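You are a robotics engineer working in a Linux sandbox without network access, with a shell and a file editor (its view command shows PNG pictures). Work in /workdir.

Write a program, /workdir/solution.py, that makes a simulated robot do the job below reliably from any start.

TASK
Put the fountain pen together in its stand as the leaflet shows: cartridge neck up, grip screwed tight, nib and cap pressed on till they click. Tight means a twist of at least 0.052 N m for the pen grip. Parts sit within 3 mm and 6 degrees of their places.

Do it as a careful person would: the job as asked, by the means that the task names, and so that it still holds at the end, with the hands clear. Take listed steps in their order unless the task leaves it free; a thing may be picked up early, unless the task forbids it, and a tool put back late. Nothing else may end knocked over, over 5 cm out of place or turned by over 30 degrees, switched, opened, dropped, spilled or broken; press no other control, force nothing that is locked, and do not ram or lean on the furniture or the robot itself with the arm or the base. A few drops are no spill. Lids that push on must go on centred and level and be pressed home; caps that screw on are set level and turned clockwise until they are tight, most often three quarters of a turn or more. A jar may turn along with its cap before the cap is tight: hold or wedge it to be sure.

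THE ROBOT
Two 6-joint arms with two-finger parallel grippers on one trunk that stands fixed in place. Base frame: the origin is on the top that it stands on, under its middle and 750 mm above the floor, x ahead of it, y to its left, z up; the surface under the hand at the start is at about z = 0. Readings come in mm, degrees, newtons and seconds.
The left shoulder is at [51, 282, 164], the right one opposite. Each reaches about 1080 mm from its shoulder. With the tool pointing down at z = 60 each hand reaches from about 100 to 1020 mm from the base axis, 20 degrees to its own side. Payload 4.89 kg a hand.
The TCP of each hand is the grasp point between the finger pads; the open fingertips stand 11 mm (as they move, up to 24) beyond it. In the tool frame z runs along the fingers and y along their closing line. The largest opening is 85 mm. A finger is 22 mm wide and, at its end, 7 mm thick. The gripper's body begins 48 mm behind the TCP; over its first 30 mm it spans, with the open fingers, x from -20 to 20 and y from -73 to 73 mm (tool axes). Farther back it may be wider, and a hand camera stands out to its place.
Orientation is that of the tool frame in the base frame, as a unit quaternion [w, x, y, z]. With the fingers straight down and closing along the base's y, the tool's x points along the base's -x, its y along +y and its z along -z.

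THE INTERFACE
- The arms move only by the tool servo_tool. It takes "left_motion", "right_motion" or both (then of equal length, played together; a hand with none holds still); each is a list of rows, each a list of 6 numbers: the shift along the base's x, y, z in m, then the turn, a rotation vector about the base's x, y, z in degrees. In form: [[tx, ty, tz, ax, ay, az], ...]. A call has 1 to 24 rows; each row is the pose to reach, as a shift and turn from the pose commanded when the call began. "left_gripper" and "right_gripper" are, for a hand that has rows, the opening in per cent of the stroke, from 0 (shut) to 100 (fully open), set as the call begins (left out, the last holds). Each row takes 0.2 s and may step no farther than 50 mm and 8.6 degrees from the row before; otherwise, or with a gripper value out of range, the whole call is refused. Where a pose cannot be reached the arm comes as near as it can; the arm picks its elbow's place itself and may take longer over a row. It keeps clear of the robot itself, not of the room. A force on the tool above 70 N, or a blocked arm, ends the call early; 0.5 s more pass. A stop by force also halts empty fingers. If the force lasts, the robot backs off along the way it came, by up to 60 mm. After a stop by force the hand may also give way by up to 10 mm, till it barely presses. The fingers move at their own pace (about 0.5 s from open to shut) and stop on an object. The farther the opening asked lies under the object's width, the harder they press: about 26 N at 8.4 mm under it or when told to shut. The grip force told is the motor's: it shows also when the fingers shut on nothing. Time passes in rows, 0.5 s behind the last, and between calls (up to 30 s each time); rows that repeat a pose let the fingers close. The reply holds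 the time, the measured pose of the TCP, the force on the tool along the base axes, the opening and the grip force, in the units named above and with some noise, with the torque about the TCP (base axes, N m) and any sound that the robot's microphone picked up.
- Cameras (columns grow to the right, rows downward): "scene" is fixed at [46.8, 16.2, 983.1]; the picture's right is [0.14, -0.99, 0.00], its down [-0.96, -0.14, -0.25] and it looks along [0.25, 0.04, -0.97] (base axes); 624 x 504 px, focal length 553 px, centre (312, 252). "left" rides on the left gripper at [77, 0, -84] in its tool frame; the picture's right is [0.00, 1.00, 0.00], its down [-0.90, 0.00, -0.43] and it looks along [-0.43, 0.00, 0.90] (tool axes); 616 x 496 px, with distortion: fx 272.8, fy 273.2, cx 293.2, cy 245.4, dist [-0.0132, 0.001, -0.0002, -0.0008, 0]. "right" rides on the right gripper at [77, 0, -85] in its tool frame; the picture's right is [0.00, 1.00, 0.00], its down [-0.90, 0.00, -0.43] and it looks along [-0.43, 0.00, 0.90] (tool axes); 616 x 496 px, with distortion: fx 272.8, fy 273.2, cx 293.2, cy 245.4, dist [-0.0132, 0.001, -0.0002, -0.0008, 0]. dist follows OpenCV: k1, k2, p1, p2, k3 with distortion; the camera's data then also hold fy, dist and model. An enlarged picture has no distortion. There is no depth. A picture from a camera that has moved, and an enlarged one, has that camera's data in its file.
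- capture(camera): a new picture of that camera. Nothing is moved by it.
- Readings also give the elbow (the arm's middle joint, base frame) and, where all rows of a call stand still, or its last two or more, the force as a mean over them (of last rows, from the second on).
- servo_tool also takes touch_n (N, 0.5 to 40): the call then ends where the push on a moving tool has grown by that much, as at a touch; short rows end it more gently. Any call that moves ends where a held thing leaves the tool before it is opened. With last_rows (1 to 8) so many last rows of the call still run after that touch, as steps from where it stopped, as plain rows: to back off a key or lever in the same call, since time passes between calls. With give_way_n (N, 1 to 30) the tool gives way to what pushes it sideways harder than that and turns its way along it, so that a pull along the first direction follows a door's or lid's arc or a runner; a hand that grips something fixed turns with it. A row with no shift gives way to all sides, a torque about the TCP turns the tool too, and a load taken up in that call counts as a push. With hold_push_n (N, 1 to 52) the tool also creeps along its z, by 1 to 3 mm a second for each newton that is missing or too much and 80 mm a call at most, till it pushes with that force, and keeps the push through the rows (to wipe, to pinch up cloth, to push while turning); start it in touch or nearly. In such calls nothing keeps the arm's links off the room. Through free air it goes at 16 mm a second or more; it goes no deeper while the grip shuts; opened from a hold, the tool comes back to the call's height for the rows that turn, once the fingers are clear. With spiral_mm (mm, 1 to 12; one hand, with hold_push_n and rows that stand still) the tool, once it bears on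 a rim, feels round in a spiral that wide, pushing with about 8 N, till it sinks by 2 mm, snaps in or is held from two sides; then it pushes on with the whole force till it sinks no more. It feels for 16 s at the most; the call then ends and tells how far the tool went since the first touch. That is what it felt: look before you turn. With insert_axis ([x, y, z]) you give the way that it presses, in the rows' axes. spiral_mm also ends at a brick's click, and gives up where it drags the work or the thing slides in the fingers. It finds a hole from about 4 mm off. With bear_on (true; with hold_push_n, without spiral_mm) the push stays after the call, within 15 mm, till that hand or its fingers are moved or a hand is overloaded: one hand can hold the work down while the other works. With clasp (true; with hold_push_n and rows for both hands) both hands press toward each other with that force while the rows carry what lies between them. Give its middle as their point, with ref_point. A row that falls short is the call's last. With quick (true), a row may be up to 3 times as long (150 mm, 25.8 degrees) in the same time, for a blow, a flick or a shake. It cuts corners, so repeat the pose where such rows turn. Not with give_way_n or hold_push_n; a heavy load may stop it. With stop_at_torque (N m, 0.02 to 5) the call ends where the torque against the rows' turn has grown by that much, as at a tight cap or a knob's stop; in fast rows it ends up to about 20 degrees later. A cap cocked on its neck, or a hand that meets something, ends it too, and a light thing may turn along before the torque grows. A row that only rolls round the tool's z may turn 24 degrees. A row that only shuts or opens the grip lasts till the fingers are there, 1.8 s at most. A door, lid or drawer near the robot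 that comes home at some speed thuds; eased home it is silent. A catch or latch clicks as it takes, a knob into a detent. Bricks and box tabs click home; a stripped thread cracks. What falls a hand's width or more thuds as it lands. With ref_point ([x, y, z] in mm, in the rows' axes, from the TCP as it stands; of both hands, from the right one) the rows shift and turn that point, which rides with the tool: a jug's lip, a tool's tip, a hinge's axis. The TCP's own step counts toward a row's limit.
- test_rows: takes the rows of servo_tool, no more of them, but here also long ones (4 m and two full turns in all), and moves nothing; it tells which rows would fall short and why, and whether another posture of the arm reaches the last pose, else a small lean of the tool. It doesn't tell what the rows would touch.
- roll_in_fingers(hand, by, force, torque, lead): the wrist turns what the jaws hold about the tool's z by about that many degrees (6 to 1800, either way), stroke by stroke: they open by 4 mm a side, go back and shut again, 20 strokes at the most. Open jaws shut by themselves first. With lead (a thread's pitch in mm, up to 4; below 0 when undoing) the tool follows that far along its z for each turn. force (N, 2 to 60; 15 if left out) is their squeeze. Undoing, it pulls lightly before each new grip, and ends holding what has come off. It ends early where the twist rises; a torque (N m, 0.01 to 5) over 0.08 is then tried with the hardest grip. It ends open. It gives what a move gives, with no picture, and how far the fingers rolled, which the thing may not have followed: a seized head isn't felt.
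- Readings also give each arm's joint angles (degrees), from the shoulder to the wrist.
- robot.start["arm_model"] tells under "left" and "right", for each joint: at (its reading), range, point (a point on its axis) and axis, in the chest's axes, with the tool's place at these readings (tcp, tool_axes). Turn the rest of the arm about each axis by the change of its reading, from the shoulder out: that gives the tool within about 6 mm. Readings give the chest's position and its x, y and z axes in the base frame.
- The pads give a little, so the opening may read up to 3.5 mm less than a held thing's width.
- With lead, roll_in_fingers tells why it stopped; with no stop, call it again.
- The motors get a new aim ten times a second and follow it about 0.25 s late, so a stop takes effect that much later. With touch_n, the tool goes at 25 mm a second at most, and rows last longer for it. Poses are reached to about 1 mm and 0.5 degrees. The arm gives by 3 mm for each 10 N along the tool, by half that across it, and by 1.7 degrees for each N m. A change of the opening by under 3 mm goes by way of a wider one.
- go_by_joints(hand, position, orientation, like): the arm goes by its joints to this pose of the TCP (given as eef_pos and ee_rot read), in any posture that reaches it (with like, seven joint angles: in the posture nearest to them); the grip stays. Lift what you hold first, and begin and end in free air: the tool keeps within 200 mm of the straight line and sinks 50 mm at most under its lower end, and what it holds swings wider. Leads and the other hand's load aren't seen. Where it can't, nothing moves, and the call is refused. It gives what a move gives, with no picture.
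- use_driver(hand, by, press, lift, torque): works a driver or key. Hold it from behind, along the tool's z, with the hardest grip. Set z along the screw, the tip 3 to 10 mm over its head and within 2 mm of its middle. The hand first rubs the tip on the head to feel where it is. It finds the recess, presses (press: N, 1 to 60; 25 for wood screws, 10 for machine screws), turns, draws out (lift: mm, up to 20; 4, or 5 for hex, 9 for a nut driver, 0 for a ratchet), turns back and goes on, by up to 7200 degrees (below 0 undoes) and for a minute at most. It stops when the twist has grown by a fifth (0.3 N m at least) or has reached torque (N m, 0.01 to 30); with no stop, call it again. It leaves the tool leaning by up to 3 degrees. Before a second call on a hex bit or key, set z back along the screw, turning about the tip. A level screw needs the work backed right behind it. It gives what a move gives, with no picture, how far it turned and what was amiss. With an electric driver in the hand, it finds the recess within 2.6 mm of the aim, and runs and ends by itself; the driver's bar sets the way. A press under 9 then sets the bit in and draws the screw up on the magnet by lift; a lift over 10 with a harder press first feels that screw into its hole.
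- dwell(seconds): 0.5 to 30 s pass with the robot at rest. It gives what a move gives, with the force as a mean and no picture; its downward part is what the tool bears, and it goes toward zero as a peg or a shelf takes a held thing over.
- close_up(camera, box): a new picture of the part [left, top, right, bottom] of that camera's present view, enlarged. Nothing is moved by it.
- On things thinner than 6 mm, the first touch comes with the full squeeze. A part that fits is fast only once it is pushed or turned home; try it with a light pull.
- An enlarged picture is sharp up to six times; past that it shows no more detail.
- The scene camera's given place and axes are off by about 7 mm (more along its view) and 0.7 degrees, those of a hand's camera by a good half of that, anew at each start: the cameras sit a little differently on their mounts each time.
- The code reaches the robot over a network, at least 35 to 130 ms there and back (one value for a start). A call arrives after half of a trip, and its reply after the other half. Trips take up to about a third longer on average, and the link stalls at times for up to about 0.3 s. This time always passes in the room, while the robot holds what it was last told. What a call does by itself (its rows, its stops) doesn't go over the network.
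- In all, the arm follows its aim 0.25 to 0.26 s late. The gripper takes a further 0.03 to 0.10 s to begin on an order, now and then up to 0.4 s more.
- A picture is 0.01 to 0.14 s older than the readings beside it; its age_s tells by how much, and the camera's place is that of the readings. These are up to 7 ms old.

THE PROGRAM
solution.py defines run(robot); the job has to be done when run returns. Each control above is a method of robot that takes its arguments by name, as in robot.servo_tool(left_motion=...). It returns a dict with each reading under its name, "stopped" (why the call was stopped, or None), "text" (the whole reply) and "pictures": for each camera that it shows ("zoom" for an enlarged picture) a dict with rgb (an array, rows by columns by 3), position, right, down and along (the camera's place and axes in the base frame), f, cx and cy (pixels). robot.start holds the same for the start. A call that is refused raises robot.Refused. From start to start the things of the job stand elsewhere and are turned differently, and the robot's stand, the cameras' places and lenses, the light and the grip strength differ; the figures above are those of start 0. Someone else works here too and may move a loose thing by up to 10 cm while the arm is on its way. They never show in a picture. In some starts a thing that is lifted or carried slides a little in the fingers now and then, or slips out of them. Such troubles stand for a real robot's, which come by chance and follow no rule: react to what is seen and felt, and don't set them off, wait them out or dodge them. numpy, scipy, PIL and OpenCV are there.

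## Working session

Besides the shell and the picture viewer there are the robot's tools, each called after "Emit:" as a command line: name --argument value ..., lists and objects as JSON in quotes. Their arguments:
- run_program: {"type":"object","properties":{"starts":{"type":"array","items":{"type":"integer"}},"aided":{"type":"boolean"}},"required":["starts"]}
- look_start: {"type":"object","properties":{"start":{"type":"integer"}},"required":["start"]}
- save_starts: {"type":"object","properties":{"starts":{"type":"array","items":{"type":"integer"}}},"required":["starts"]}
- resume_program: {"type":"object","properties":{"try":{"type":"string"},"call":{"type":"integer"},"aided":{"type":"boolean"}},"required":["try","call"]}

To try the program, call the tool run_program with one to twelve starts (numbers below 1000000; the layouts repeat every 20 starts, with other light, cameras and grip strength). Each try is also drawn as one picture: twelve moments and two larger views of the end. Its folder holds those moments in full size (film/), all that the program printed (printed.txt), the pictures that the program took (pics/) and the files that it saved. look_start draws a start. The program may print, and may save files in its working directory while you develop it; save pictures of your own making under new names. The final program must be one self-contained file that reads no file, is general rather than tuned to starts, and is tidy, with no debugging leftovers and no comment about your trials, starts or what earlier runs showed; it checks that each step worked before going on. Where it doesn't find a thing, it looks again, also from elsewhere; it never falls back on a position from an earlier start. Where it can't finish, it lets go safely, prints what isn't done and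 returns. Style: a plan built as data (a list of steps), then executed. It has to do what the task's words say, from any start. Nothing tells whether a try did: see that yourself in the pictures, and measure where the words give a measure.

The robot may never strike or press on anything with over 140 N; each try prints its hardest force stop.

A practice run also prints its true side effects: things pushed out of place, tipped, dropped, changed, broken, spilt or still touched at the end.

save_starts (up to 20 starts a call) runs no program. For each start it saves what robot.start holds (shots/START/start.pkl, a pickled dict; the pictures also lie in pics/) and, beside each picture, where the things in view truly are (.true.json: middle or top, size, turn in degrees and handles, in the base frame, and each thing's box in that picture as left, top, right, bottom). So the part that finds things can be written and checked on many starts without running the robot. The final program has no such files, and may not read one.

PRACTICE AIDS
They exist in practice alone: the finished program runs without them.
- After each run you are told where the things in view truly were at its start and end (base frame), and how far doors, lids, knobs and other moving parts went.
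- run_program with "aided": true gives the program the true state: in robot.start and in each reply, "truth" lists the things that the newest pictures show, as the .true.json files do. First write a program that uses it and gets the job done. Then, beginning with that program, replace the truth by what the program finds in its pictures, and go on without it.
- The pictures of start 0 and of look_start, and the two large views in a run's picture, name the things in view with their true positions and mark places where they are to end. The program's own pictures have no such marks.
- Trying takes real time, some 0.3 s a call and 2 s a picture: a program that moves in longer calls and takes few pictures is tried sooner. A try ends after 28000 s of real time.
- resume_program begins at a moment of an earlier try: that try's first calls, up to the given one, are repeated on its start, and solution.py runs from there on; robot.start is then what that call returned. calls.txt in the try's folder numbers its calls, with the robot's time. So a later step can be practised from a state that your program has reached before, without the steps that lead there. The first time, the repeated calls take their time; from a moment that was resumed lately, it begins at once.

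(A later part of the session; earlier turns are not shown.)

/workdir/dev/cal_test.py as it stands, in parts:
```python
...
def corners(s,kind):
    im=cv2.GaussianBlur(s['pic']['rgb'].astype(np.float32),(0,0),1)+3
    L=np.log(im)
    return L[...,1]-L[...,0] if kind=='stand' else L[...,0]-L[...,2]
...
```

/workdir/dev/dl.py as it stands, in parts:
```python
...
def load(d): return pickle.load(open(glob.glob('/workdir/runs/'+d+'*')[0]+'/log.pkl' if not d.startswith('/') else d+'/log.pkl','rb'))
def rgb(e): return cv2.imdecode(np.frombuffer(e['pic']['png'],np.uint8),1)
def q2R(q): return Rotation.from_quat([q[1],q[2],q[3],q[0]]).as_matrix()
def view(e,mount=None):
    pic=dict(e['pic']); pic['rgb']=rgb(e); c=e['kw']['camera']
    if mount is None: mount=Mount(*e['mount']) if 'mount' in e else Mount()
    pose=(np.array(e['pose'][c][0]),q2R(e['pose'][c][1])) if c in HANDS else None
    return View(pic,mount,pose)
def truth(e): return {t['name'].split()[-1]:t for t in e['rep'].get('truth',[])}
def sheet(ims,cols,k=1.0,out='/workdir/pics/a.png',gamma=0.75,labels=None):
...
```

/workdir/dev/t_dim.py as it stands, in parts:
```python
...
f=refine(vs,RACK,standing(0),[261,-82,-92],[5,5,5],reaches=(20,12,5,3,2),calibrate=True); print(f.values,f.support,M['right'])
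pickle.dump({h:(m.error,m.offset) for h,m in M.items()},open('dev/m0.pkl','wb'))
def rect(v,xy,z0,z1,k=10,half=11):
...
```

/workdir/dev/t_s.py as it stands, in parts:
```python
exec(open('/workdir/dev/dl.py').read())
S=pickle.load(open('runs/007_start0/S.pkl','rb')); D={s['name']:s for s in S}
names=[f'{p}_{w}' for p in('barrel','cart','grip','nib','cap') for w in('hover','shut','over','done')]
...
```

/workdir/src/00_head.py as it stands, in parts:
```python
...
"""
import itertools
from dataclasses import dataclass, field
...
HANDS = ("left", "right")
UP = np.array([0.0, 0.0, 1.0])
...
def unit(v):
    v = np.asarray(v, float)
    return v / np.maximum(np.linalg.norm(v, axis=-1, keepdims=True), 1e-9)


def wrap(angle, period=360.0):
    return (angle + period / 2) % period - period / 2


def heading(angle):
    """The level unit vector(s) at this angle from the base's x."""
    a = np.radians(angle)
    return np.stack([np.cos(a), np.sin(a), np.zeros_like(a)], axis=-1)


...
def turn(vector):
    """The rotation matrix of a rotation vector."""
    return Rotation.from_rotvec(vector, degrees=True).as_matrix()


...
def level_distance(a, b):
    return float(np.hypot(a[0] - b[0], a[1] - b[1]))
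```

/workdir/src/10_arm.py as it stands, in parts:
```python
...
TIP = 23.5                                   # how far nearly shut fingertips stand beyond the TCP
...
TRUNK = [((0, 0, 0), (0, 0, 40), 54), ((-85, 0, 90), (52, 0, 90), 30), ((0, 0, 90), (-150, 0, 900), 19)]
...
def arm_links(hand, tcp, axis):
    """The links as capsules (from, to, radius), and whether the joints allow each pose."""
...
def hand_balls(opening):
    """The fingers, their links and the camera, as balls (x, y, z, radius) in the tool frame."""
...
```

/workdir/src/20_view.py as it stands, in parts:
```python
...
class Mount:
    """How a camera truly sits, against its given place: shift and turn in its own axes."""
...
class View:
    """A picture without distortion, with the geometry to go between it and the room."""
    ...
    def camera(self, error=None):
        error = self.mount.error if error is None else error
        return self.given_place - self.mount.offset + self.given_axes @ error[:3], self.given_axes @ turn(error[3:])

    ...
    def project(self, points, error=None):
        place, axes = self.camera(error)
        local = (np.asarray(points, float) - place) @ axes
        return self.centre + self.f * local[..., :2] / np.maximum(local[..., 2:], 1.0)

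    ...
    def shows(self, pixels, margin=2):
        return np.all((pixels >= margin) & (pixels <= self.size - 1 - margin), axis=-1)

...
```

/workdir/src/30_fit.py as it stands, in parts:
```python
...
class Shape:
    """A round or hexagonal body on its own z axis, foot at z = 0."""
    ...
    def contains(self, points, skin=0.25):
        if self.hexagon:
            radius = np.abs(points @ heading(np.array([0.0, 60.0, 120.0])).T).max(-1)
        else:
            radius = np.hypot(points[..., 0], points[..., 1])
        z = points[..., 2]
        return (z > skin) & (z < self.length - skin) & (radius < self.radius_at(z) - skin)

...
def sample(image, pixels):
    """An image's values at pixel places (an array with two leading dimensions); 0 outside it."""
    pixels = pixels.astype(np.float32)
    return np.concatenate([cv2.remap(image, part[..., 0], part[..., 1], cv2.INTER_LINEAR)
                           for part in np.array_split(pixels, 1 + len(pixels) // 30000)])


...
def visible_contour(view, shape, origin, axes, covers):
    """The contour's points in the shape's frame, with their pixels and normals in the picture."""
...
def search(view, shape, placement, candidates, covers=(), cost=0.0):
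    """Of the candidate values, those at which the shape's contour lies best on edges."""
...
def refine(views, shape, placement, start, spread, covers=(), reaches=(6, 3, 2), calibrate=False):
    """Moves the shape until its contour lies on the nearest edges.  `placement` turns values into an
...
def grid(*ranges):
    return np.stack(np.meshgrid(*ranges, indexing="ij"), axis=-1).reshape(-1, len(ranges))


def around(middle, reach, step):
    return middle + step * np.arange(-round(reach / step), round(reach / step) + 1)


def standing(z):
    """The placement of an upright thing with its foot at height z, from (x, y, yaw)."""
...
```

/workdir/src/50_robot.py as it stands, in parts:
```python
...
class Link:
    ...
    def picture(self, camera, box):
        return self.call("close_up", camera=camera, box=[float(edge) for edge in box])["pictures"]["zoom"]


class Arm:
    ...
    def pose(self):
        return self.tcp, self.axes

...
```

View /workdir/pics/a.png

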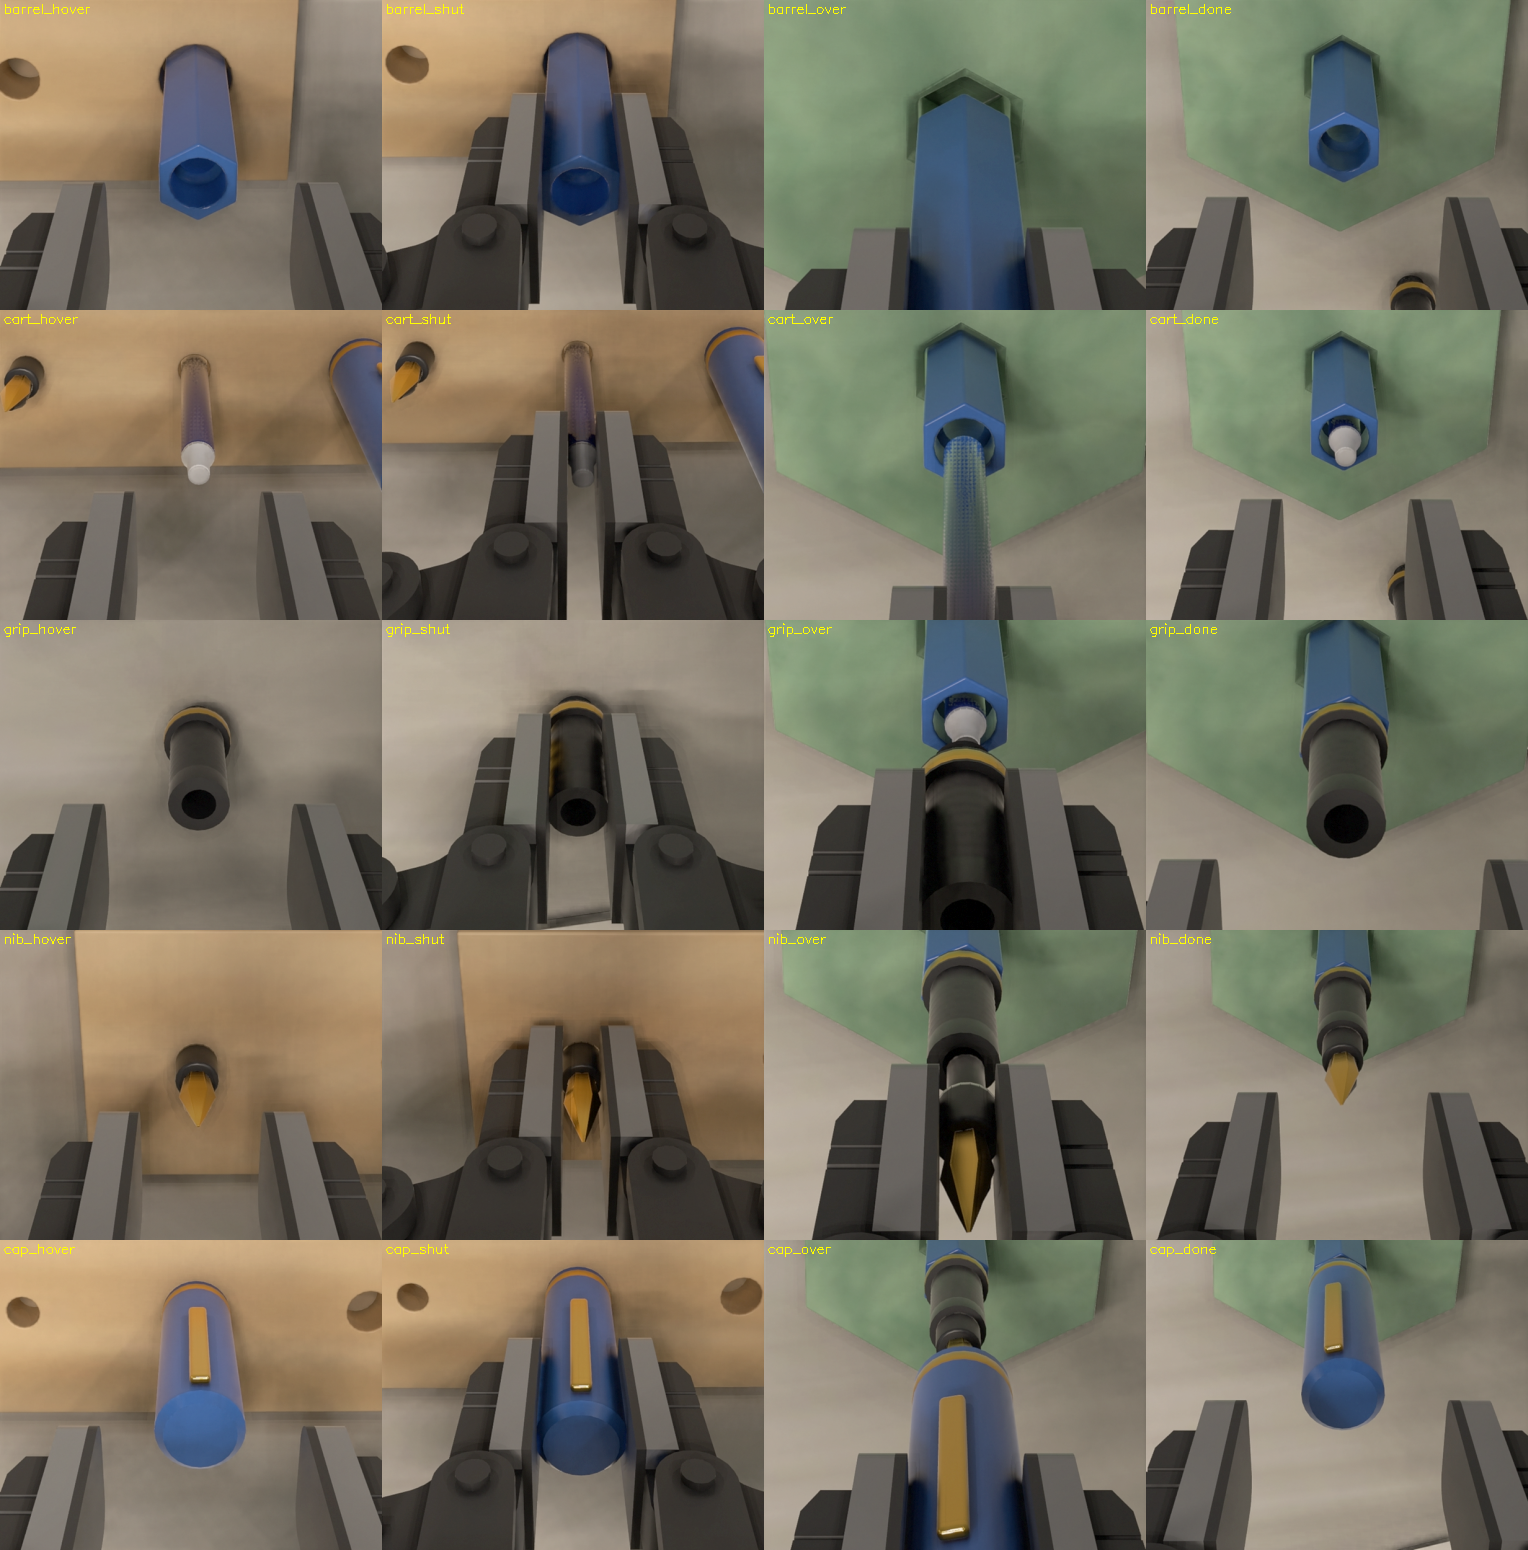

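```bash
cd /workdir; cat > dev/t_col.py <<'E'
exec(open('/workdir/dev/dl.py').read())
for d in ['008_start14','008_start19']+[f'009_start{k}' for k in range(20,30)]:
    L=load(d); P=[e for e in L if 'pic' in e][:2]; T={}
    for e in P: T.update(truth(e))
    for e in P:
        v=view(e); lv=np.log(cv2.GaussianBlur(v.rgb.astype(np.float32),(0,0),.8)+6)
        G=np.c_[grid(np.arange(120,320,10.),np.arange(-250,250,10.)),np.zeros(1000)]
        px=v.project(G); px=px[v.shows(px)]
        tab=np.median(sample(lv,px[None])[0],0); r,g,b=np.moveaxis(lv-tab,-1,0)
        t=np.dstack([(r+g+b)/3,g-(r+b)/2,r-b]).astype(np.float32)
        def at(p): return ' '.join('%5.2f'%x for x in np.median(sample(t,v.project(np.atleast_2d(p))[None])[0],0))
        st=np.array(T['stand']['centre'])*[1,1,2]; rk=np.r_[T['rack']['centre'][:2],20]; ry=T['rack']['yaw']
        tb=sample(t,px[None])[0]
        print(d[-2:],e['kw']['camera'][0],'st',at(st+28*heading(np.arange(0,360,30.))),'| rk',at(rk+20*heading(ry+90)+np.arange(-100,100,20.)[:,None]*heading(ry)),'| bar',at(rk-90*heading(ry)+30*UP),'| gr',at(np.array(T['grip']['centre'])) if 'grip' in T else '','| tab95 %.2f %.2f'%tuple(np.percentile(tb[:,1:],85,axis=0)))
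E
python3 dev/t_col.py
```

```text
14 l st -0.33  0.20 -0.12 | rk -0.04  0.05  0.38 | bar -0.29 -0.11 -0.34 | gr -0.58 -0.01 -0.02 | tab95 0.01 0.13
14 r st -0.36  0.22 -0.14 | rk -0.10  0.04  0.36 | bar -0.82 -0.13 -0.50 | gr -1.43  0.03 -0.03 | tab95 0.01 0.14
19 l st  0.16  0.10 -0.10 | rk -0.10  0.06  0.41 | bar -0.87 -0.11 -0.63 | gr -1.21  0.01  0.01 | tab95 0.06 -0.00
19 r st -0.06  0.19 -0.12 | rk -0.07  0.02  0.33 | bar -0.65 -0.14 -0.27 | gr -1.14 -0.04  0.03 | tab95 0.02 -0.02
20 l st -0.19  0.19 -0.14 | rk -0.04  0.05  0.39 | bar -0.62 -0.13 -0.46 | gr -1.64 -0.03 -0.09 | tab95 0.04 0.09
20 r st -0.31  0.22 -0.15 | rk  0.00  0.03  0.28 | bar -0.44 -0.10 -0.33 | gr -0.18  0.01 -0.07 | tab95 0.03 0.05
21 l st -0.04  0.13 -0.10 | rk -0.04  0.04  0.39 | bar -0.80 -0.13 -0.59 | gr -0.81 -0.00 -0.02 | tab95 0.04 -0.00
21 r st -0.26  0.21 -0.15 | rk -0.04  0.03  0.33 | bar -0.48 -0.09 -0.94 | gr -1.37 -0.02 -0.13 | tab95 0.02 -0.04
22 l st -0.23  0.18 -0.10 | rk -0.03  0.04  0.36 | bar -0.70 -0.11 -0.24 | gr -0.66 -0.01 -0.02 | tab95 0.01 0.01
22 r st -0.33  0.23 -0.12 | rk -0.10  0.05  0.37 | bar -0.94 -0.12 -0.64 | gr -1.32 -0.01 -0.03 | tab95 0.01 -0.00
23 l st -0.20  0.21 -0.09 | rk -0.10  0.06  0.41 | bar -0.67 -0.11 -0.46 | gr -1.38  0.02  0.10 | tab95 0.03 0.14
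23 r st -0.22  0.22 -0.11 | rk -0.05  0.05  0.39 | bar -0.63 -0.13 -0.58 | gr -0.54 -0.02 -0.06 | tab95 0.02 0.12
24 l st -0.24  0.20 -0.11 | rk -0.07  0.06  0.41 | bar -0.56 -0.07 -0.93 | gr -0.69 -0.01 -0.06 | tab95 0.05 0.02
24 r st -0.33  0.23 -0.14 | rk -0.01  0.04  0.32 | bar -0.48 -0.11 -0.15 | gr -1.48 -0.03  0.04 | tab95 0.03 0.12
25 l st -0.35  0.20 -0.12 | rk -0.03  0.05  0.42 | bar -0.74 -0.13 -0.55 | gr -1.47  0.00  0.08 | tab95 0.01 0.06
25 r st -0.39  0.21 -0.14 | rk  0.02  0.03  0.36 | bar -0.48 -0.11 -0.79 | gr -1.03 -0.01 -0.01 | tab95 0.01 0.09
26 l st -0.24  0.19 -0.13 | rk -0.09  0.05  0.35 | bar -0.22 -0.10 -0.34 | gr -0.00 -0.00 -0.06 | tab95 0.04 0.01
26 r st -0.38  0.22 -0.15 | rk -0.03  0.03  0.35 | bar -0.49 -0.10 -0.88 | gr -0.57 -0.01 -0.07 | tab95 0.03 -0.02
27 l st -0.06  0.12 -0.12 | rk -0.02  0.04  0.37 | bar -0.42 -0.12 -0.67 | gr -1.31 -0.01  0.00 | tab95 0.03 0.09
27 r st -0.31  0.21 -0.14 | rk  0.01  0.03  0.34 | bar -0.53 -0.13 -0.82 | gr -0.92 -0.03 -0.09 | tab95 0.03 0.14
28 l st -0.30  0.20 -0.11 | rk -0.02  0.04  0.35 | bar -0.66 -0.11 -0.23 | gr -0.56 -0.01 -0.04 | tab95 0.01 0.01
28 r st -0.37  0.21 -0.13 | rk -0.08  0.04  0.37 | bar -0.93 -0.10 -0.71 | gr -1.27 -0.01 -0.04 | tab95 0.01 -0.01
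29 l st -0.24  0.20 -0.13 | rk -0.02  0.05  0.37 | bar -0.59 -0.12 -0.43 | gr -0.32 -0.00 -0.04 | tab95 0.01 0.10
29 r st -0.26  0.20 -0.15 | rk  0.01  0.03  0.33 | bar -0.47 -0.10 -0.12 | gr -0.39 -0.02 -0.06 | tab95 0.00 0.11
```

```bash
cd /workdir; cat > src/40_things.py <<'E'

# ---------------------------------------------------------------- the things of the job

STAND_TOP, RACK_TOP, RACK_LENGTH, RACK_WIDTH = 30.0, 20.0, 230.0, 60.0
LEAFLET_WIDTH, LEAFLET_DEPTH, LEAFLET_TOP, LEAFLET_LEAN = 420.0, 193.0, 265.0, 27.0
LEAFLET_STANDS = ((-154, 196), (-53, 166), (48, 166), (150, 164), (-159, 23), (-56, 23), (47, 33), (149, 63))


def outline(*corners):
    return tuple(zip(corners, corners[1:] + corners[:1]))


STAND = Shape(((0, 42), (STAND_TOP, 42)), rims=((STAND_TOP, 42),), hexagon=True)
RACK = Shape(((0, 0), (RACK_TOP, 0)), lines=outline(*[
    (u * RACK_LENGTH / 2, v * RACK_WIDTH / 2, RACK_TOP) for u, v in ((1, 1), (-1, 1), (-1, -1), (1, -1))]))


@dataclass(frozen=True, eq=False)
class Part:
    name: str
    shape: Shape
    radius: float       # of the room it takes
    width: float        # between the pads
    hold: float         # the TCP's height over its foot when it is held
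    slot: float         # its place along the rack
    rack_z: float       # its foot's height in the rack,
    entry_z: float      # where it enters the stand or pen,
    seat_z: float       # and in the finished pen


BARREL = Part("barrel", Shape(((0, 7.5), (66, 7.5)), rims=((0, 7.5), (66, 7.5)), bores=((66, 5.5),),
                              flanks=((0, 66),), hexagon=True), 8.7, 15.0, 69.0, -90, 5, 30, 5)
CARTRIDGE = Part("cartridge", Shape(((0, 3.55), (64, 3.55), (68, 2.2), (72, 2.2)), rims=((0, 3.55), (64, 3.55), (72, 2.2)),
                                    flanks=((0, 32), (32, 64), (68, 72))), 3.6, 7.2, 88.0, 45, 5, 71, 9)
GRIP = Part("grip", Shape(((0, 4.8), (6.9, 4.8), (7, 7.5), (11, 7.5), (11.1, 6), (37, 6)), rims=((7, 7.5), (37, 6)),
                          bores=((37, 3.3),), flanks=((7, 11), (12, 37))), 7.5, 12.0, 42.0, -45, 13, 81, 64)
NIB = Part("nib", Shape(((0, 2.9), (11.9, 2.9), (12, 4.5), (21, 4.5), (21.1, 1), (40, 0.2)), rims=((0, 2.9), (12, 4.5)),
                        flanks=((0, 12), (12, 20)),
                        lines=outline((2.9, 0, 22), (3.7, 0, 29.5), (0, 0, 40), (-3.7, 0, 29.5), (-2.9, 0, 22))[:4]),
           4.5, 9.1, 37.5, 90, 8, 101, 89)
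CAP = Part("cap", Shape(((0, 8.6), (58.8, 8.6), (61, 7)), rims=((0, 8.6), (58.8, 8.6)), flanks=((0, 58.8),),
                        lines=tuple(((x, -10.4, 20), (x, -10.4, 57)) for x in (-2.15, 2.15))),
           10.6, 17.3, 60.0, 0, 20, 129, 75)
PARTS = (BARREL, CARTRIDGE, GRIP, NIB, CAP)


def leaflet_points(values, across, slant):
    """Places on the leaflet's leaning board, for leaflets at (x, y, yaw)."""
    origin, axes = standing(0)(values)
    lean = np.radians(LEAFLET_LEAN)
    local = np.column_stack([across, slant * np.sin(lean) - LEAFLET_DEPTH / 2, slant * np.cos(lean)])
    return origin[..., None, :] + np.einsum("...ij,kj->...ki", axes, local)


E
cat > src/45_survey.py <<'E'
# ---------------------------------------------------------------- finding things on the table

CELL = 3.0
TABLE_X, TABLE_Y = np.arange(-60, 520, CELL), np.arange(-480, 480, CELL)
TABLE = grid(TABLE_X, TABLE_Y, [0.0]).reshape(len(TABLE_X), len(TABLE_Y), 3)
SEEN, GREEN, ORANGE, DARK = range(4)


class Overview:
    """A wide picture as maps of how green, orange and dark it is against the table.
    `balls` (x, y, z, radius) mark where the robot itself is in the picture."""

    def __init__(self, view, balls):
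        self.view, seen = view, np.ones(view.rgb.shape[:2], np.uint8)
        place, axes = view.camera()
        for ball in balls[(balls[:, :3] - place) @ axes[:, 2] > balls[:, 3] + 5]:
            rim = ball[:3] + (ball[3] + 3) * heading(np.arange(0, 360, 30.0)) @ facing(ball[:3] - place).T
            self.fill(seen, rim)
        level = np.log(cv2.GaussianBlur(view.rgb.astype(np.float32), (0, 0), 0.8) + 6)
        pixels = view.project(TABLE[50:130:3, 80:240:3])
        red, green, blue = np.moveaxis(level - np.median(
            sample(level, pixels)[sample(seen, pixels) > 0] if sample(seen, pixels).any() else level[0], axis=0), -1, 0)
        light = (red + green + blue) / 3
        around_it = cv2.morphologyEx(light, cv2.MORPH_CLOSE, cv2.getStructuringElement(cv2.MORPH_ELLIPSE, (25, 25)))
        self.maps = np.dstack([np.ones_like(light), np.clip(green - (red + blue) / 2, -0.04, 0.2),
                               np.clip(red - blue, -0.1, 0.45), np.clip(around_it - light, 0, 1)]) * seen[..., None]

    def fill(self, image, points):
        pixels = np.clip(self.view.project(points), -3000, 3000).astype(np.int32)
        cv2.fillConvexPoly(image, cv2.convexHull(pixels), (0,) * 4)

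    def without(self, bodies):
        """A copy that is blind to these convex bodies, each given by points round it."""
        other = copy.copy(self)
        other.maps = self.maps.copy()
        for body in bodies:
            self.fill(other.maps, body)
        return other

    def at(self, points):
        return sample(self.maps, self.view.project(points))


def facing(direction):
    """Axes whose z runs along this direction."""
    z = unit(direction)
    x = unit(np.cross(z, heading(0.0) if abs(z[2]) > 0.7 else UP))
    return np.column_stack([x, np.cross(z, x), z])


def contrast(overviews, channel, z, inside, outside):
    """For each cell of the table: how much stronger a tint is under one mask than under another."""
    maps = sum(overview.at(TABLE + z * UP) for overview in overviews)
    means = [cv2.filter2D(maps[..., channel], -1, mask, borderType=cv2.BORDER_CONSTANT)
             / np.maximum(cv2.filter2D(maps[..., SEEN], -1, mask, borderType=cv2.BORDER_CONSTANT), 0.8 * mask.sum())
             for mask in (inside.astype(np.float32), outside.astype(np.float32))]
    return means[0] - means[1]


def best_cell(scores):
    index = np.unravel_index(np.argmax(scores), scores.shape)
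    return TABLE[index][:2], float(scores[index])


def find_leaflet(overviews):
    """The leaflet's (x, y, yaw), from the green stands printed on it."""
    marks = np.array(LEAFLET_STANDS, float)
    offsets = np.array([(-24, 0), (0, 0), (24, 0), (0, -8), (-51, 0), (51, 0), (-30, 72), (30, 72)], float)
    across, slant = (marks[:, None] + offsets).reshape(-1, 2).T
    weights = np.tile([1, 1, 1, 1, -1, -1, -1, -1], len(marks))

    def best(candidates):
        points = leaflet_points(candidates, across, slant)
        scores = sum(overview.at(points)[..., GREEN] @ weights for overview in overviews)
        return candidates[np.argmax(scores)], scores.max()

    (x, y, yaw), _ = best(grid(np.arange(250, 700, 14.0), np.arange(-400, 450, 18.0), np.arange(-122, -57, 8.0)))
    values, score = best(grid(around(x, 15, 3), around(y, 20, 4), around(yaw, 8, 2)))
    return values if score > 0.5 else None


def find_stand(overviews):
    distance = np.linalg.norm(grid(around(0, 66, CELL), around(0, 66, CELL)), axis=1).reshape(45, 45)
    (x, y), score = best_cell(contrast(overviews, GREEN, STAND_TOP, (distance > 12) & (distance < 41),
                                       (distance > 52) & (distance < 66)))
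    if score < 0.05:
        return None
    view = min((overview.view for overview in overviews), key=lambda v: level_distance(v.eye, (x, y)))
    rough = search(view, STAND, standing(0), grid(around(x, 9, 1.5), around(y, 9, 1.5), around(0, 30, 3)))
    return refine([view], STAND, standing(0), rough, (5, 5, 8), reaches=(4, 2)).values


def find_rack(overviews, last_yaw=None):
    offsets = grid(around(0, 135, CELL), around(0, 135, CELL), [0.0]).reshape(91, 91, 3)
    found = []
    for yaw in np.arange(-180, 0, 6.0):
        outside = np.maximum(abs(offsets @ heading(yaw)) - RACK_LENGTH / 2, abs(offsets @ heading(yaw + 90)) - RACK_WIDTH / 2)
        found.append((*best_cell(contrast(overviews, ORANGE, RACK_TOP, outside < 0, (outside > 3) & (outside < 16))), yaw))
    (x, y), score, yaw = max(found, key=lambda item: item[1])
    if score < 0.1:
        return None
    view = min((overview.view for overview in overviews), key=lambda v: level_distance(v.eye, (x, y)))
    rough = search(view, RACK, standing(0), grid(around(x, 9, 1.5), around(y, 9, 1.5), around(yaw, 5, 1)))
    x, y, yaw = refine([view], RACK, standing(0), rough, (5, 5, 3), reaches=(4, 2)).values
    if last_yaw is None:
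        ends = np.array([[[x, y, z] + BARREL.slot * heading(way) for z in range(35, 70, 5)] for way in (yaw, yaw + 180)])
        last_yaw = yaw + 180 * np.argmin(sum(overview.at(ends)[..., ORANGE].sum(1) for overview in overviews))
    return np.array([x, y, last_yaw + wrap(yaw - last_yaw, 180)])


def find_spots(overviews, heights, count):
    """The places on the table that are darkest at these heights in all the pictures that show them."""
    seen, dark = np.moveaxis(np.array([
        sum(overview.at(TABLE + z * UP)[..., [SEEN, DARK]] for z in heights) / len(heights)
        for overview in overviews]), -1, 0)
    each = dark / np.maximum(seen, 0.5)
    scores = np.sqrt(each.sum(0) / np.maximum((seen > 0.4).sum(0), 1.6) * np.where(seen > 0.4, each, 1).min(0))
    scores, spots = cv2.GaussianBlur(scores.astype(np.float32), (0, 0), 0.8), []
    while len(spots) < count and scores.max() > 0.16:
        spots.append(best_cell(scores)[0])
        scores[np.linalg.norm(TABLE[..., :2] - spots[-1], axis=-1) < 25] = 0
    return spots


E
sed -i 's/^import itertools/import copy\nimport itertools/' src/00_head.py
cat > dev/t_find.py <<'E'
exec(open('/workdir/dev/dl.py').read())
import time
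def box_points(values,length,width,top):
    o,R=standing(0)(values); return o+grid([-length/2,length/2],[-width/2,width/2],[0,top])@R.T
def beads(start,end,radius,n=10): return np.c_[np.linspace(start,end,n),np.full(n,radius)]
ims=[]
for d in ['008_start14','008_start19']+[f'009_start{k}' for k in range(20,30)]:
    L=load(d); P=[e for e in L if 'pic' in e][:2]; T={}
    for e in P: T.update(truth(e))
    O=[]; t=time.time()
    for e in P:
        v=view(e); tcp,R=v.pose; b=hand_balls(85); B=[np.c_[tcp+b[:,:3]@R.T,b[:,3]]]+[beads(*c) for c in TRUNK]
        for h in HANDS:
            B+=[beads(*c) for c in arm_links(h,np.array(e['pose'][h][0]),q2R(e['pose'][h][1])[:,2])[1][:3]]
        O.append(Overview(v,np.vstack(B)))
    lf=find_leaflet(O); t1=time.time()
    body=leaflet_points(lf,np.array([-220,220,220,-220.]),np.array([-8,-8,305,305.])); body=np.vstack([body,body*[1,1,0]])
    O=[o.without([body]) for o in O]
    st=find_stand(O); rk=find_rack(O); t2=time.time()
    bodies=[box_points(rk,236,66,20),np.vstack([np.r_[st[:2],z]+51*heading(np.arange(0,360,30.)) for z in(0,30)])]
    for p in PARTS:
        if p is not GRIP: c=np.r_[rk[:2],0]+p.slot*heading(rk[2]); bodies.append(box_points(np.r_[c[:2],0],2*p.radius+6,2*p.radius+6,p.rack_z+p.shape.length+3))
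    O=[o.without(bodies) for o in O]
    sp=find_spots(O,(6,14,22,30),4)
    f=lambda v,n,per:np.round(np.r_[v[:2]-T[n]['centre'][:2],wrap(v[2]-T[n]['yaw'],per)]) if n in T else None
    print(d[-2:],f(lf,'leaflet',360),f(st,'stand',60),f(rk,'rack',360),[np.round(s-T['grip']['centre'][:2]).tolist() for s in sp],'%.1f %.1f %.1f'%(t1-t,t2-t1,time.time()-t2))
    for o in O: ims.append((o.view.rgb*(0.35+0.65*o.maps[...,:1])).astype(np.uint8))
sheet(ims[:12],4,0.6)
E
python3 dev/t_find.py
```

```text
14 [ 2. -8. -2.] [-1.  3. -1.] [2. 0. 0.] [[3.0, 4.0], [48.0, -230.0], [51.0, -269.0], [27.0, 154.0]] 0.6 1.4 0.1
19 [-3. -9. -2.] [-7. -1. -0.] [-2.  5. -0.] [[0.0, 3.0], [51.0, 108.0], [45.0, -198.0], [54.0, 81.0]] 0.5 1.8 0.1
20 [-7. -3. -1.] [-5. -0. -0.] [-7. -2.  0.] [[-7.0, -2.0], [17.0, -539.0], [-46.0, -215.0], [-52.0, -368.0]] 0.6 1.9 0.1
21 [ -11. -112.    1.] [-3. -3.  0.] [ 3. -3.  0.] [[-1.0, 0.0], [-46.0, 114.0], [-52.0, -195.0], [278.0, -354.0]] 0.6 1.5 0.1
22 [  19. -110.    0.] [-3.  2.  0.] [-3.  4. -0.] [[1.0, 4.0], [-17.0, -140.0], [-17.0, -113.0], [-17.0, -86.0]] 0.5 1.9 0.1
23 [-177. -278.  -26.] [-3. -2. -0.] [-1. -0.  0.] [[-1.0, 1.0], [293.0, 292.0], [242.0, 376.0], [284.0, 448.0]] 0.7 1.6 0.1
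24 [-85. -77.  23.] [ 1. -2.  1.] [ 0.  6. -0.] [[7.0, 0.0], [178.0, -135.0], [-167.0, -507.0], [352.0, -474.0]] 0.5 1.8 0.1
25 [-1. -9. -2.] [-3.  0. -0.] [-3. -1. -0.] [[-3.0, 1.0], [75.0, 505.0], [336.0, -98.0], [24.0, 55.0]] 0.7 1.7 0.1
26 [  7. -10.  -3.] [10. -3. -0.] [ 1. -2. -0.] [[5.0, -6.0], [-34.0, -84.0], [-34.0, -111.0], [-37.0, -36.0]] 0.6 1.6 0.1
27 [ -15. -107.   -1.] [-1.  2. -1.] [ 1.  0. -0.] [[0.0, 3.0], [-24.0, 117.0], [-27.0, 81.0], [-15.0, 228.0]] 0.7 1.8 0.1
28 [-1. -4.  0.] [-5.  3.  0.] [-5.  2. -0.] [[-2.0, 4.0], [-50.0, -125.0], [-50.0, -152.0], [-50.0, -98.0]] 0.7 1.5 0.1
29 [ 4. 11.  0.] [-2.  3. -1.] [ 4.  4. -1.] [[-153.0, 352.0], [0.0, 4.0], [-165.0, 379.0], [-192.0, 160.0]] 0.7 1.8 0.1
```

View /workdir/pics/a.png

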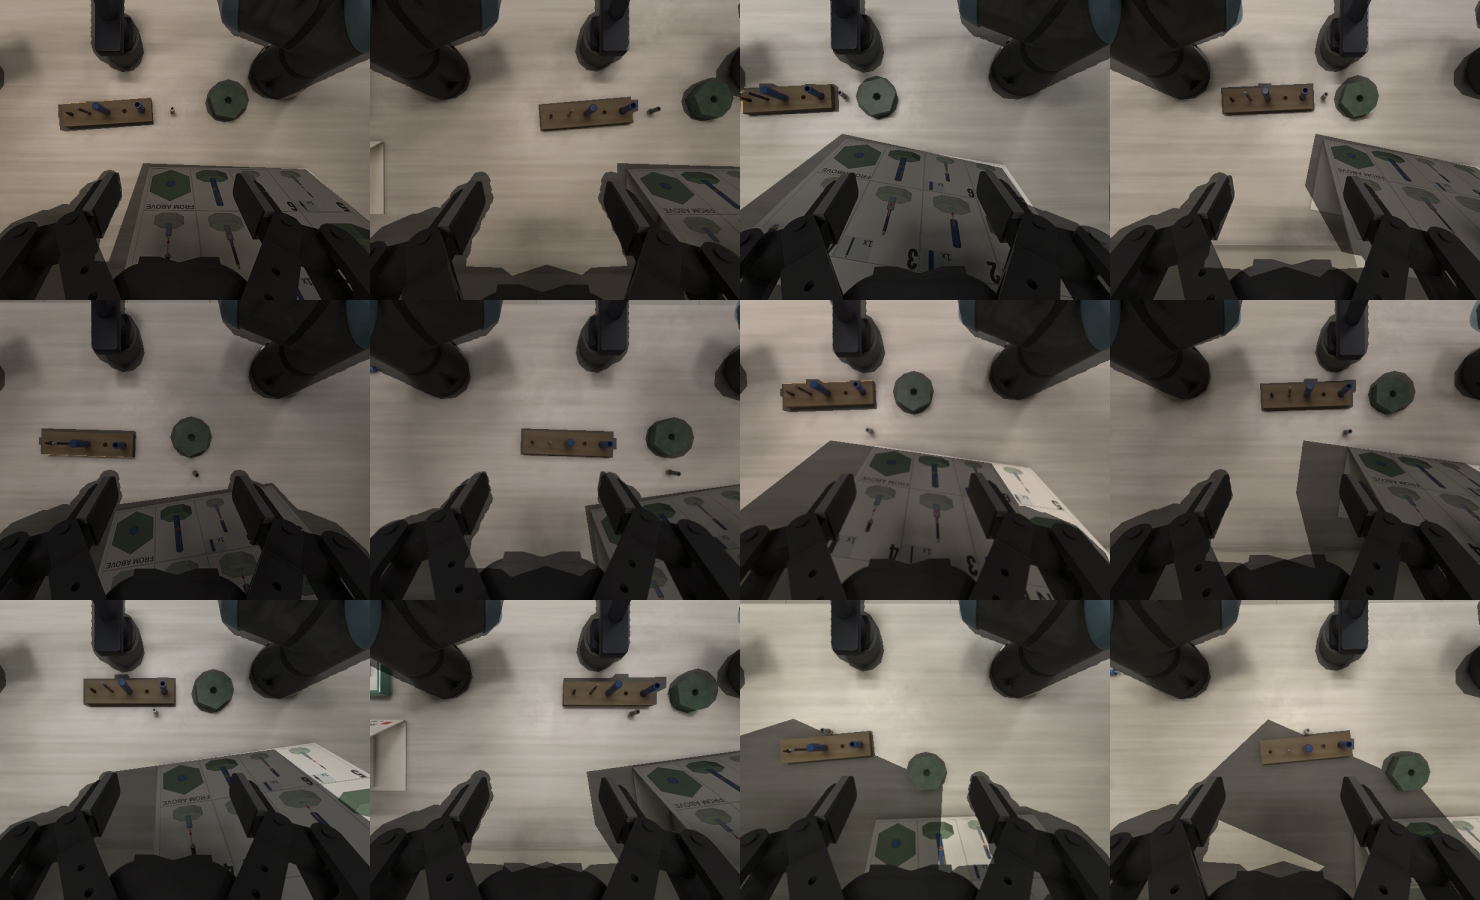

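```bash
cd /workdir; cat >> dev/dl.py <<'E'
def overlay(v,shape,origin,axes,covers=(),im=None,col=(255,0,0)):
    im=(255*(v.rgb/255.)**.7).astype(np.uint8) if im is None else im
    _,px,_=visible_contour(v,shape,origin,axes,covers)
    for p in px: cv2.circle(im,(int(p[0]*16),int(p[1]*16)),20,col,-1,cv2.LINE_AA,4)
    return im
E
cat > dev/t_fit.py <<'E'
exec(open('/workdir/dev/dl.py').read())
import time
S7=pickle.load(open('runs/007_start0/S.pkl','rb')); m=pickle.load(open('dev/m0.pkl','rb'))
M=Mount(*m['left']); D={s['name']:View(s['pic'],M,(s['p'],s['R'])) for s in S7}
below=lambda z:(lambda p:p[...,2]<z)
def fingers(v,w):
    tcp,R=v.pose
    def f(p):
        l=(p-tcp)@R; return (abs(l[...,0])<12)&(abs(l[...,1])>w/2-.5)&(abs(l[...,1])<w/2+30)&(l[...,2]<TIP+1)
    return f
def free(o,R):
    def pl(v):
        v=np.asarray(v,float); return o+v[...,:3]@R.T,R@turn(v[...,3:])
    return pl
ims=[]
for n,p in zip(('barrel','cart','grip','nib','cap'),PARTS):
    v=D[n+'_hover']; z=0 if p is GRIP else p.rack_z; cov=[below(0 if p is GRIP else 20),fingers(v,30)]
    t=time.time(); x,y=v.pose[0][:2]+[3,-4]
    r=search(v,p.shape,standing(z),grid(around(x,10,.5),around(y,10,.5),[-92.]),cov)
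    f=refine([v],p.shape,standing(z),r,(2,2,5),cov); print(n,np.round(f.values,2),round(f.support,2),'%.1f'%(time.time()-t))
    ims.append(overlay(v,p.shape,f.origin,f.axes,cov))
    g=refine([v],p.shape,free(f.origin,f.axes),np.zeros(6),(2,2,2,2,2,5),cov); print('   free',np.round(g.values,2),round(g.support,2))
    v=D[n+'_shut']; tcp,R=v.pose; cov=[below(0 if p is GRIP else 20),fingers(v,p.width)]
    g=refine([v],p.shape,free(f.origin,f.axes),np.zeros(6),(1,1,.01,1,1,5),cov); print('   shut',np.round(g.values,2),round(g.support,2))
    ims.append(overlay(v,p.shape,g.origin,g.axes,cov))
    lo,lR=(g.origin-tcp)@R,R.T@g.axes; print('   in hand',np.round(lo,2))
    v=D[n+'_held']; tcp,R=v.pose; cov=[fingers(v,p.width)]
    for sp in((1,1,.01,1,1,10),(2,2,2,2,2,10)):
        g=refine([v],p.shape,free(tcp+R@lo,R@lR),np.zeros(6),sp,cov,reaches=(12,6,3,2)); print('   held',np.round(g.values,2),round(g.support,2))
    ims.append(overlay(v,p.shape,g.origin,g.axes,cov))
    v=D[n+'_done']; cov=[below(30),fingers(v,30)]
    for q in PARTS[:PARTS.index(p)]:
        cov.append(lambda P,q=q:q.shape.contains((P-[244.5,181.9,q.seat_z])@standing(0)([0,0,-38])[1]))
    r=search(v,p.shape,standing(p.seat_z),grid(around(244.5,4,.4),around(181.9,4,.4),[-98.]),cov)
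    f=refine([v],p.shape,standing(p.seat_z),r,(2,2,8),cov); print('   seated',np.round(f.values,2),round(f.support,2))
    ims.append(overlay(v,p.shape,f.origin,f.axes,cov))
sheet([i[20:460,130:490] for i in ims],8,0.66,gamma=1)
E
python3 dev/t_fit.py
```

```text
barrel [264.2    7.92 -93.85] 0.85 0.4
   free [ 0.35 -0.68  0.17 -0.52 -0.31 -0.88] 0.85
   shut [ 0.29 -0.28  0.   -0.47 -0.24 -1.38] 0.82
   in hand [-3.00e-02  9.00e-02  6.88e+01]
   held [-0.14  1.09 -0.    0.94  0.29  0.25] 0.78
   held [-0.18  1.64 -1.17  0.65  0.29  0.14] 0.83
   seated [245.04 182.25 -99.16] 0.94
cart [ 259.88 -127.02  -92.  ] 0.94 0.2
   free [ 0.05  0.31  1.44  0.93 -0.04 -0.  ] 0.97
   shut [ 0.02  0.11  0.   -0.38 -0.53  0.  ] 0.86
   in hand [ 1.   -0.6  83.69]
   held [-0.57  0.88  0.    0.3   0.5  -0.75] 0.86
   held [-0.57  0.76  0.39  0.45  0.51 -0.73] 0.86
   seated [244.71 182.13 -97.99] 0.82
grip [337.62 194.05 -90.64] 0.89 0.3
   free [-0.07  0.28 -0.33  0.14  0.13  0.  ] 0.87
   shut [ 0.    0.   -0.   -0.06  0.21 -0.19] 0.97
   in hand [-0.75  0.86 40.5 ]
   held [ 0.55  0.27 -0.   -0.1  -0.28  0.59] 0.96
   held [ 0.36 -0.15  0.12 -0.58  0.01 -0.02] 0.84
   seated [ 244.95  181.86 -101.59] 0.93
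nib [ 257.76 -171.84  -91.95] 0.67 0.2
   free [ 0.12  0.01 -0.51 -0.51 -0.23 -0.39] 0.86
   shut [-0.09  0.37  0.   -0.19 -0.27  0.12] 0.68
   in hand [ 0.14 -0.07 37.4 ]
   held [-0.3  -0.23 -0.    1.8   0.36  7.66] 0.62
   held [-0.36  0.62 -1.22  2.37  0.47  4.06] 0.65
   seated [243.24 181.89 -95.01] 0.64
cap [261.54 -81.97 -91.8 ] 0.86 0.2
   free [ 0.08  0.19  1.42  0.82 -0.07 -0.06] 0.93
   shut [ 0.02 -0.29  0.   -0.18  0.12 -0.51] 0.85
   in hand [1.00e-02 1.00e-01 6.07e+01]
   held [-0.44  1.16  0.    0.47  0.32  3.37] 0.74
   held [-0.38  0.82  0.85  0.75  0.23  3.57] 0.78
   seated [245.12 181.79 -95.56] 0.69
```

View /workdir/pics/a.png

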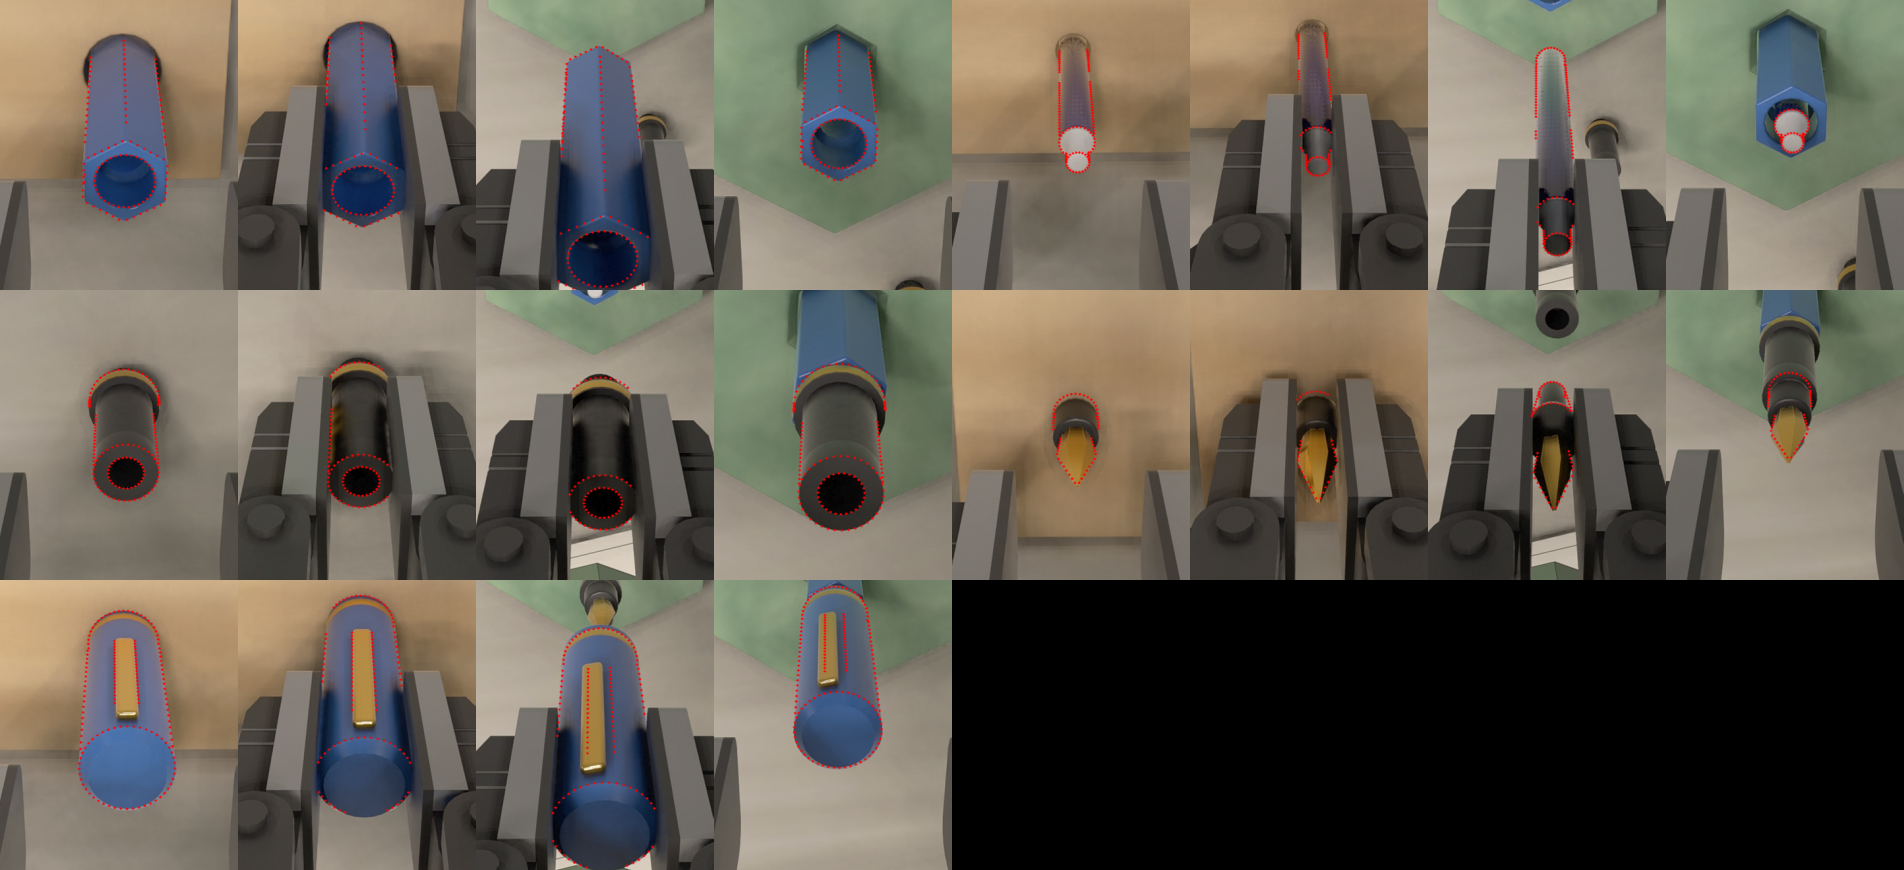

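```bash
cd /workdir; python3 - <<'E'
import pickle
for k in range(20):
    s=pickle.load(open(f'shots/{k}/start.pkl','rb')); print(k,s['left_eef_pos'],s['right_eef_pos'],s['left_ee_rot'][2],s['right_ee_rot'][2],s['chest position'], s['pictures']['left']['rgb'].shape, round(s['pictures']['left']['f']))
E
grep -h "heard" runs/007_start0/printed.txt | cut -c1-60,130-400 | head; ls runs/007_start0; grep -h "stopped\|torque" runs/007_start0/printed.txt | cut -c1-400 | head -5; python3 - <<'E'
import pickle
s=pickle.load(open('/workdir/shots/0/start.pkl','rb')); print(s.keys()); print(s['pictures']['left'].keys())
E
```

```text
0 [499.4, 256.0, 275.6] [542.2, -143.9, 314.8] 1.0 1.0 [0.2, -0.1, 164.1] (496, 616, 3) 273
1 [359.1, 148.0, 274.6] [425.2, -210.9, 292.0] 1.0 1.0 [0.1, -0.1, 164.3] (496, 616, 3) 273
2 [450.5, 465.0, 256.7] [387.9, 19.7, 343.9] 1.0 1.0 [0.1, -0.0, 164.0] (496, 616, 3) 273
3 [503.7, 247.2, 350.5] [512.3, -228.7, 296.5] 1.0 1.0 [0.1, 0.0, 164.0] (496, 616, 3) 273
4 [527.6, 190.9, 308.9] [563.6, -233.0, 302.9] 1.0 1.0 [0.1, 0.1, 163.8] (496, 616, 3) 273
5 [452.1, 409.4, 347.8] [387.0, -32.8, 274.3] 1.0 1.0 [0.1, -0.0, 164.0] (496, 616, 3) 273
6 [471.9, 303.8, 349.9] [383.6, -282.1, 272.0] 1.0 1.0 [0.0, 0.0, 164.0] (496, 616, 3) 273
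7 [501.2, 252.1, 283.7] [534.2, -171.2, 333.5] 1.0 1.0 [0.1, -0.1, 164.1] (496, 616, 3) 273
8 [381.8, 506.1, 266.5] [383.8, -282.1, 266.7] 1.0 1.0 [0.0, -0.0, 164.0] (496, 616, 3) 273
9 [461.1, 319.5, 307.8] [545.1, -133.2, 254.8] 1.0 1.0 [-0.3, 0.1, 163.9] (496, 616, 3) 273
10 [577.4, 293.0, 269.2] [510.6, -233.0, 323.0] 1.0 1.0 [0.1, 0.2, 164.0] (496, 616, 3) 273
11 [385.8, -44.6, 344.1] [456.8, -594.2, 298.9] 1.0 1.0 [0.0, -0.2, 164.0] (496, 616, 3) 273
12 [489.3, 274.7, 347.8] [527.6, -190.1, 299.6] 1.0 1.0 [-0.0, -0.1, 163.8] (496, 616, 3) 273
13 [532.3, 368.7, 249.8] [461.7, -110.4, 271.5] 1.0 1.0 [0.1, -0.1, 164.1] (496, 616, 3) 273
14 [443.3, 563.8, 276.6] [474.9, -1.8, 286.4] 1.0 1.0 [-0.1, -0.1, 163.9] (496, 616, 3) 273
15 [465.5, 93.8, 352.1] [383.6, -281.9, 272.0] 1.0 1.0 [-0.1, -0.1, 164.0] (496, 616, 3) 273
16 [445.7, 163.3, 323.7] [428.8, -203.9, 304.6] 1.0 1.0 [-0.2, 0.1, 164.1] (496, 616, 3) 273
17 [474.0, 27.7, 354.7] [431.6, -468.1, 279.6] 1.0 1.0 [-0.2, -0.1, 164.1] (496, 616, 3) 273
18 [470.1, 490.1, 352.2] [386.3, 40.5, 308.0] 1.0 1.0 [-0.0, 0.1, 164.0] (496, 616, 3) 273
19 [384.3, -55.9, 357.3] [384.0, -409.0, 299.1] 1.0 1.0 [0.1, -0.0, 164.0] (496, 616, 3) 273
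nib touch t 212.1 [244.2, 181.4, 128.0] F [0.7, 0.2, -0.7] Tleft hand): the force on the tool changed by as much as was asked; the commanded pose now lies on the row's line, as far along as the tool got"]
cap down t 267.5 [245.0, 180.7, 135.3] F [-0.7, -0.4, 8.5] T
S.pkl
calls.txt
film
film.png
pics
printed.txt
solution.py
barrel touch t 34.8 [245.3, 182.3, 74.2] F [-0.1, -1.2, 0.2] T [-0.02, 0.01, 0.02] w 14.7 26.0 ["stopped in row 9 (left hand): the force on the tool changed by as much as was asked; the commanded pose now lies on the row's line, as far along as the tool got"]
grip touch t 94.8 [244.1, 182.1, 107.8] F [-0.1, -0.1, 1.7] T [-0.03, -0.02, -0.02] w 11.8 25.3 ["stopped in row 12 (left hand): the force on the tool changed by as much as was asked; the commanded pose now lies on the row's line, as far along as the tool got"]
yaw -177.4 t 165.1 [243.8, 181.7, 100.5] F [-0.6, 0.8, 0.6] T [-0.04, 0.04, -0.01] w 11.5 26.0 ['stopped in row 3 (left hand): the torque grew by the amount asked; the commanded pose is now the measured one']
nib touch t 212.1 [244.2, 181.4, 128.0] F [0.7, 0.2, -0.7] T [-0.03, -0.04, 0.01] w 8.9 26.0 ['heard: snap', "stopped in row 15 (left hand): the force on the tool changed by as much as was asked; the commanded pose now lies on the row's line, as far along as the tool got"]
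cap touch t 261.3 [244.9, 180.9, 136.8] F [0.1, 0.1, 1.1] T [-0.01, -0.03, -0.02] w 17.3 26.3 ["stopped in row 21 (left hand): the force on the tool changed by as much as was asked; the commanded pose now lies on the row's line, as far along as the tool got"]
dict_keys(['stopped', 'text', 'time_s', 'left_eef_pos', 'left_ee_rot', 'left_contact_force', 'left_wrist_torque', 'left_gripper_width', 'left_finger_force', 'left_joint angles', 'left_elbow', 'right_eef_pos', 'right_ee_rot', 'right_contact_force', 'right_wrist_torque', 'right_gripper_width', 'right_finger_force', 'right_joint angles', 'right_elbow', 'chest position', 'chest axes', 'pictures', 'arm_model'])
dict_keys(['position', 'right', 'down', 'along', 'f', 'cx', 'cy', 'fy', 'dist', 'model', 'age_s', 'rgb'])
```

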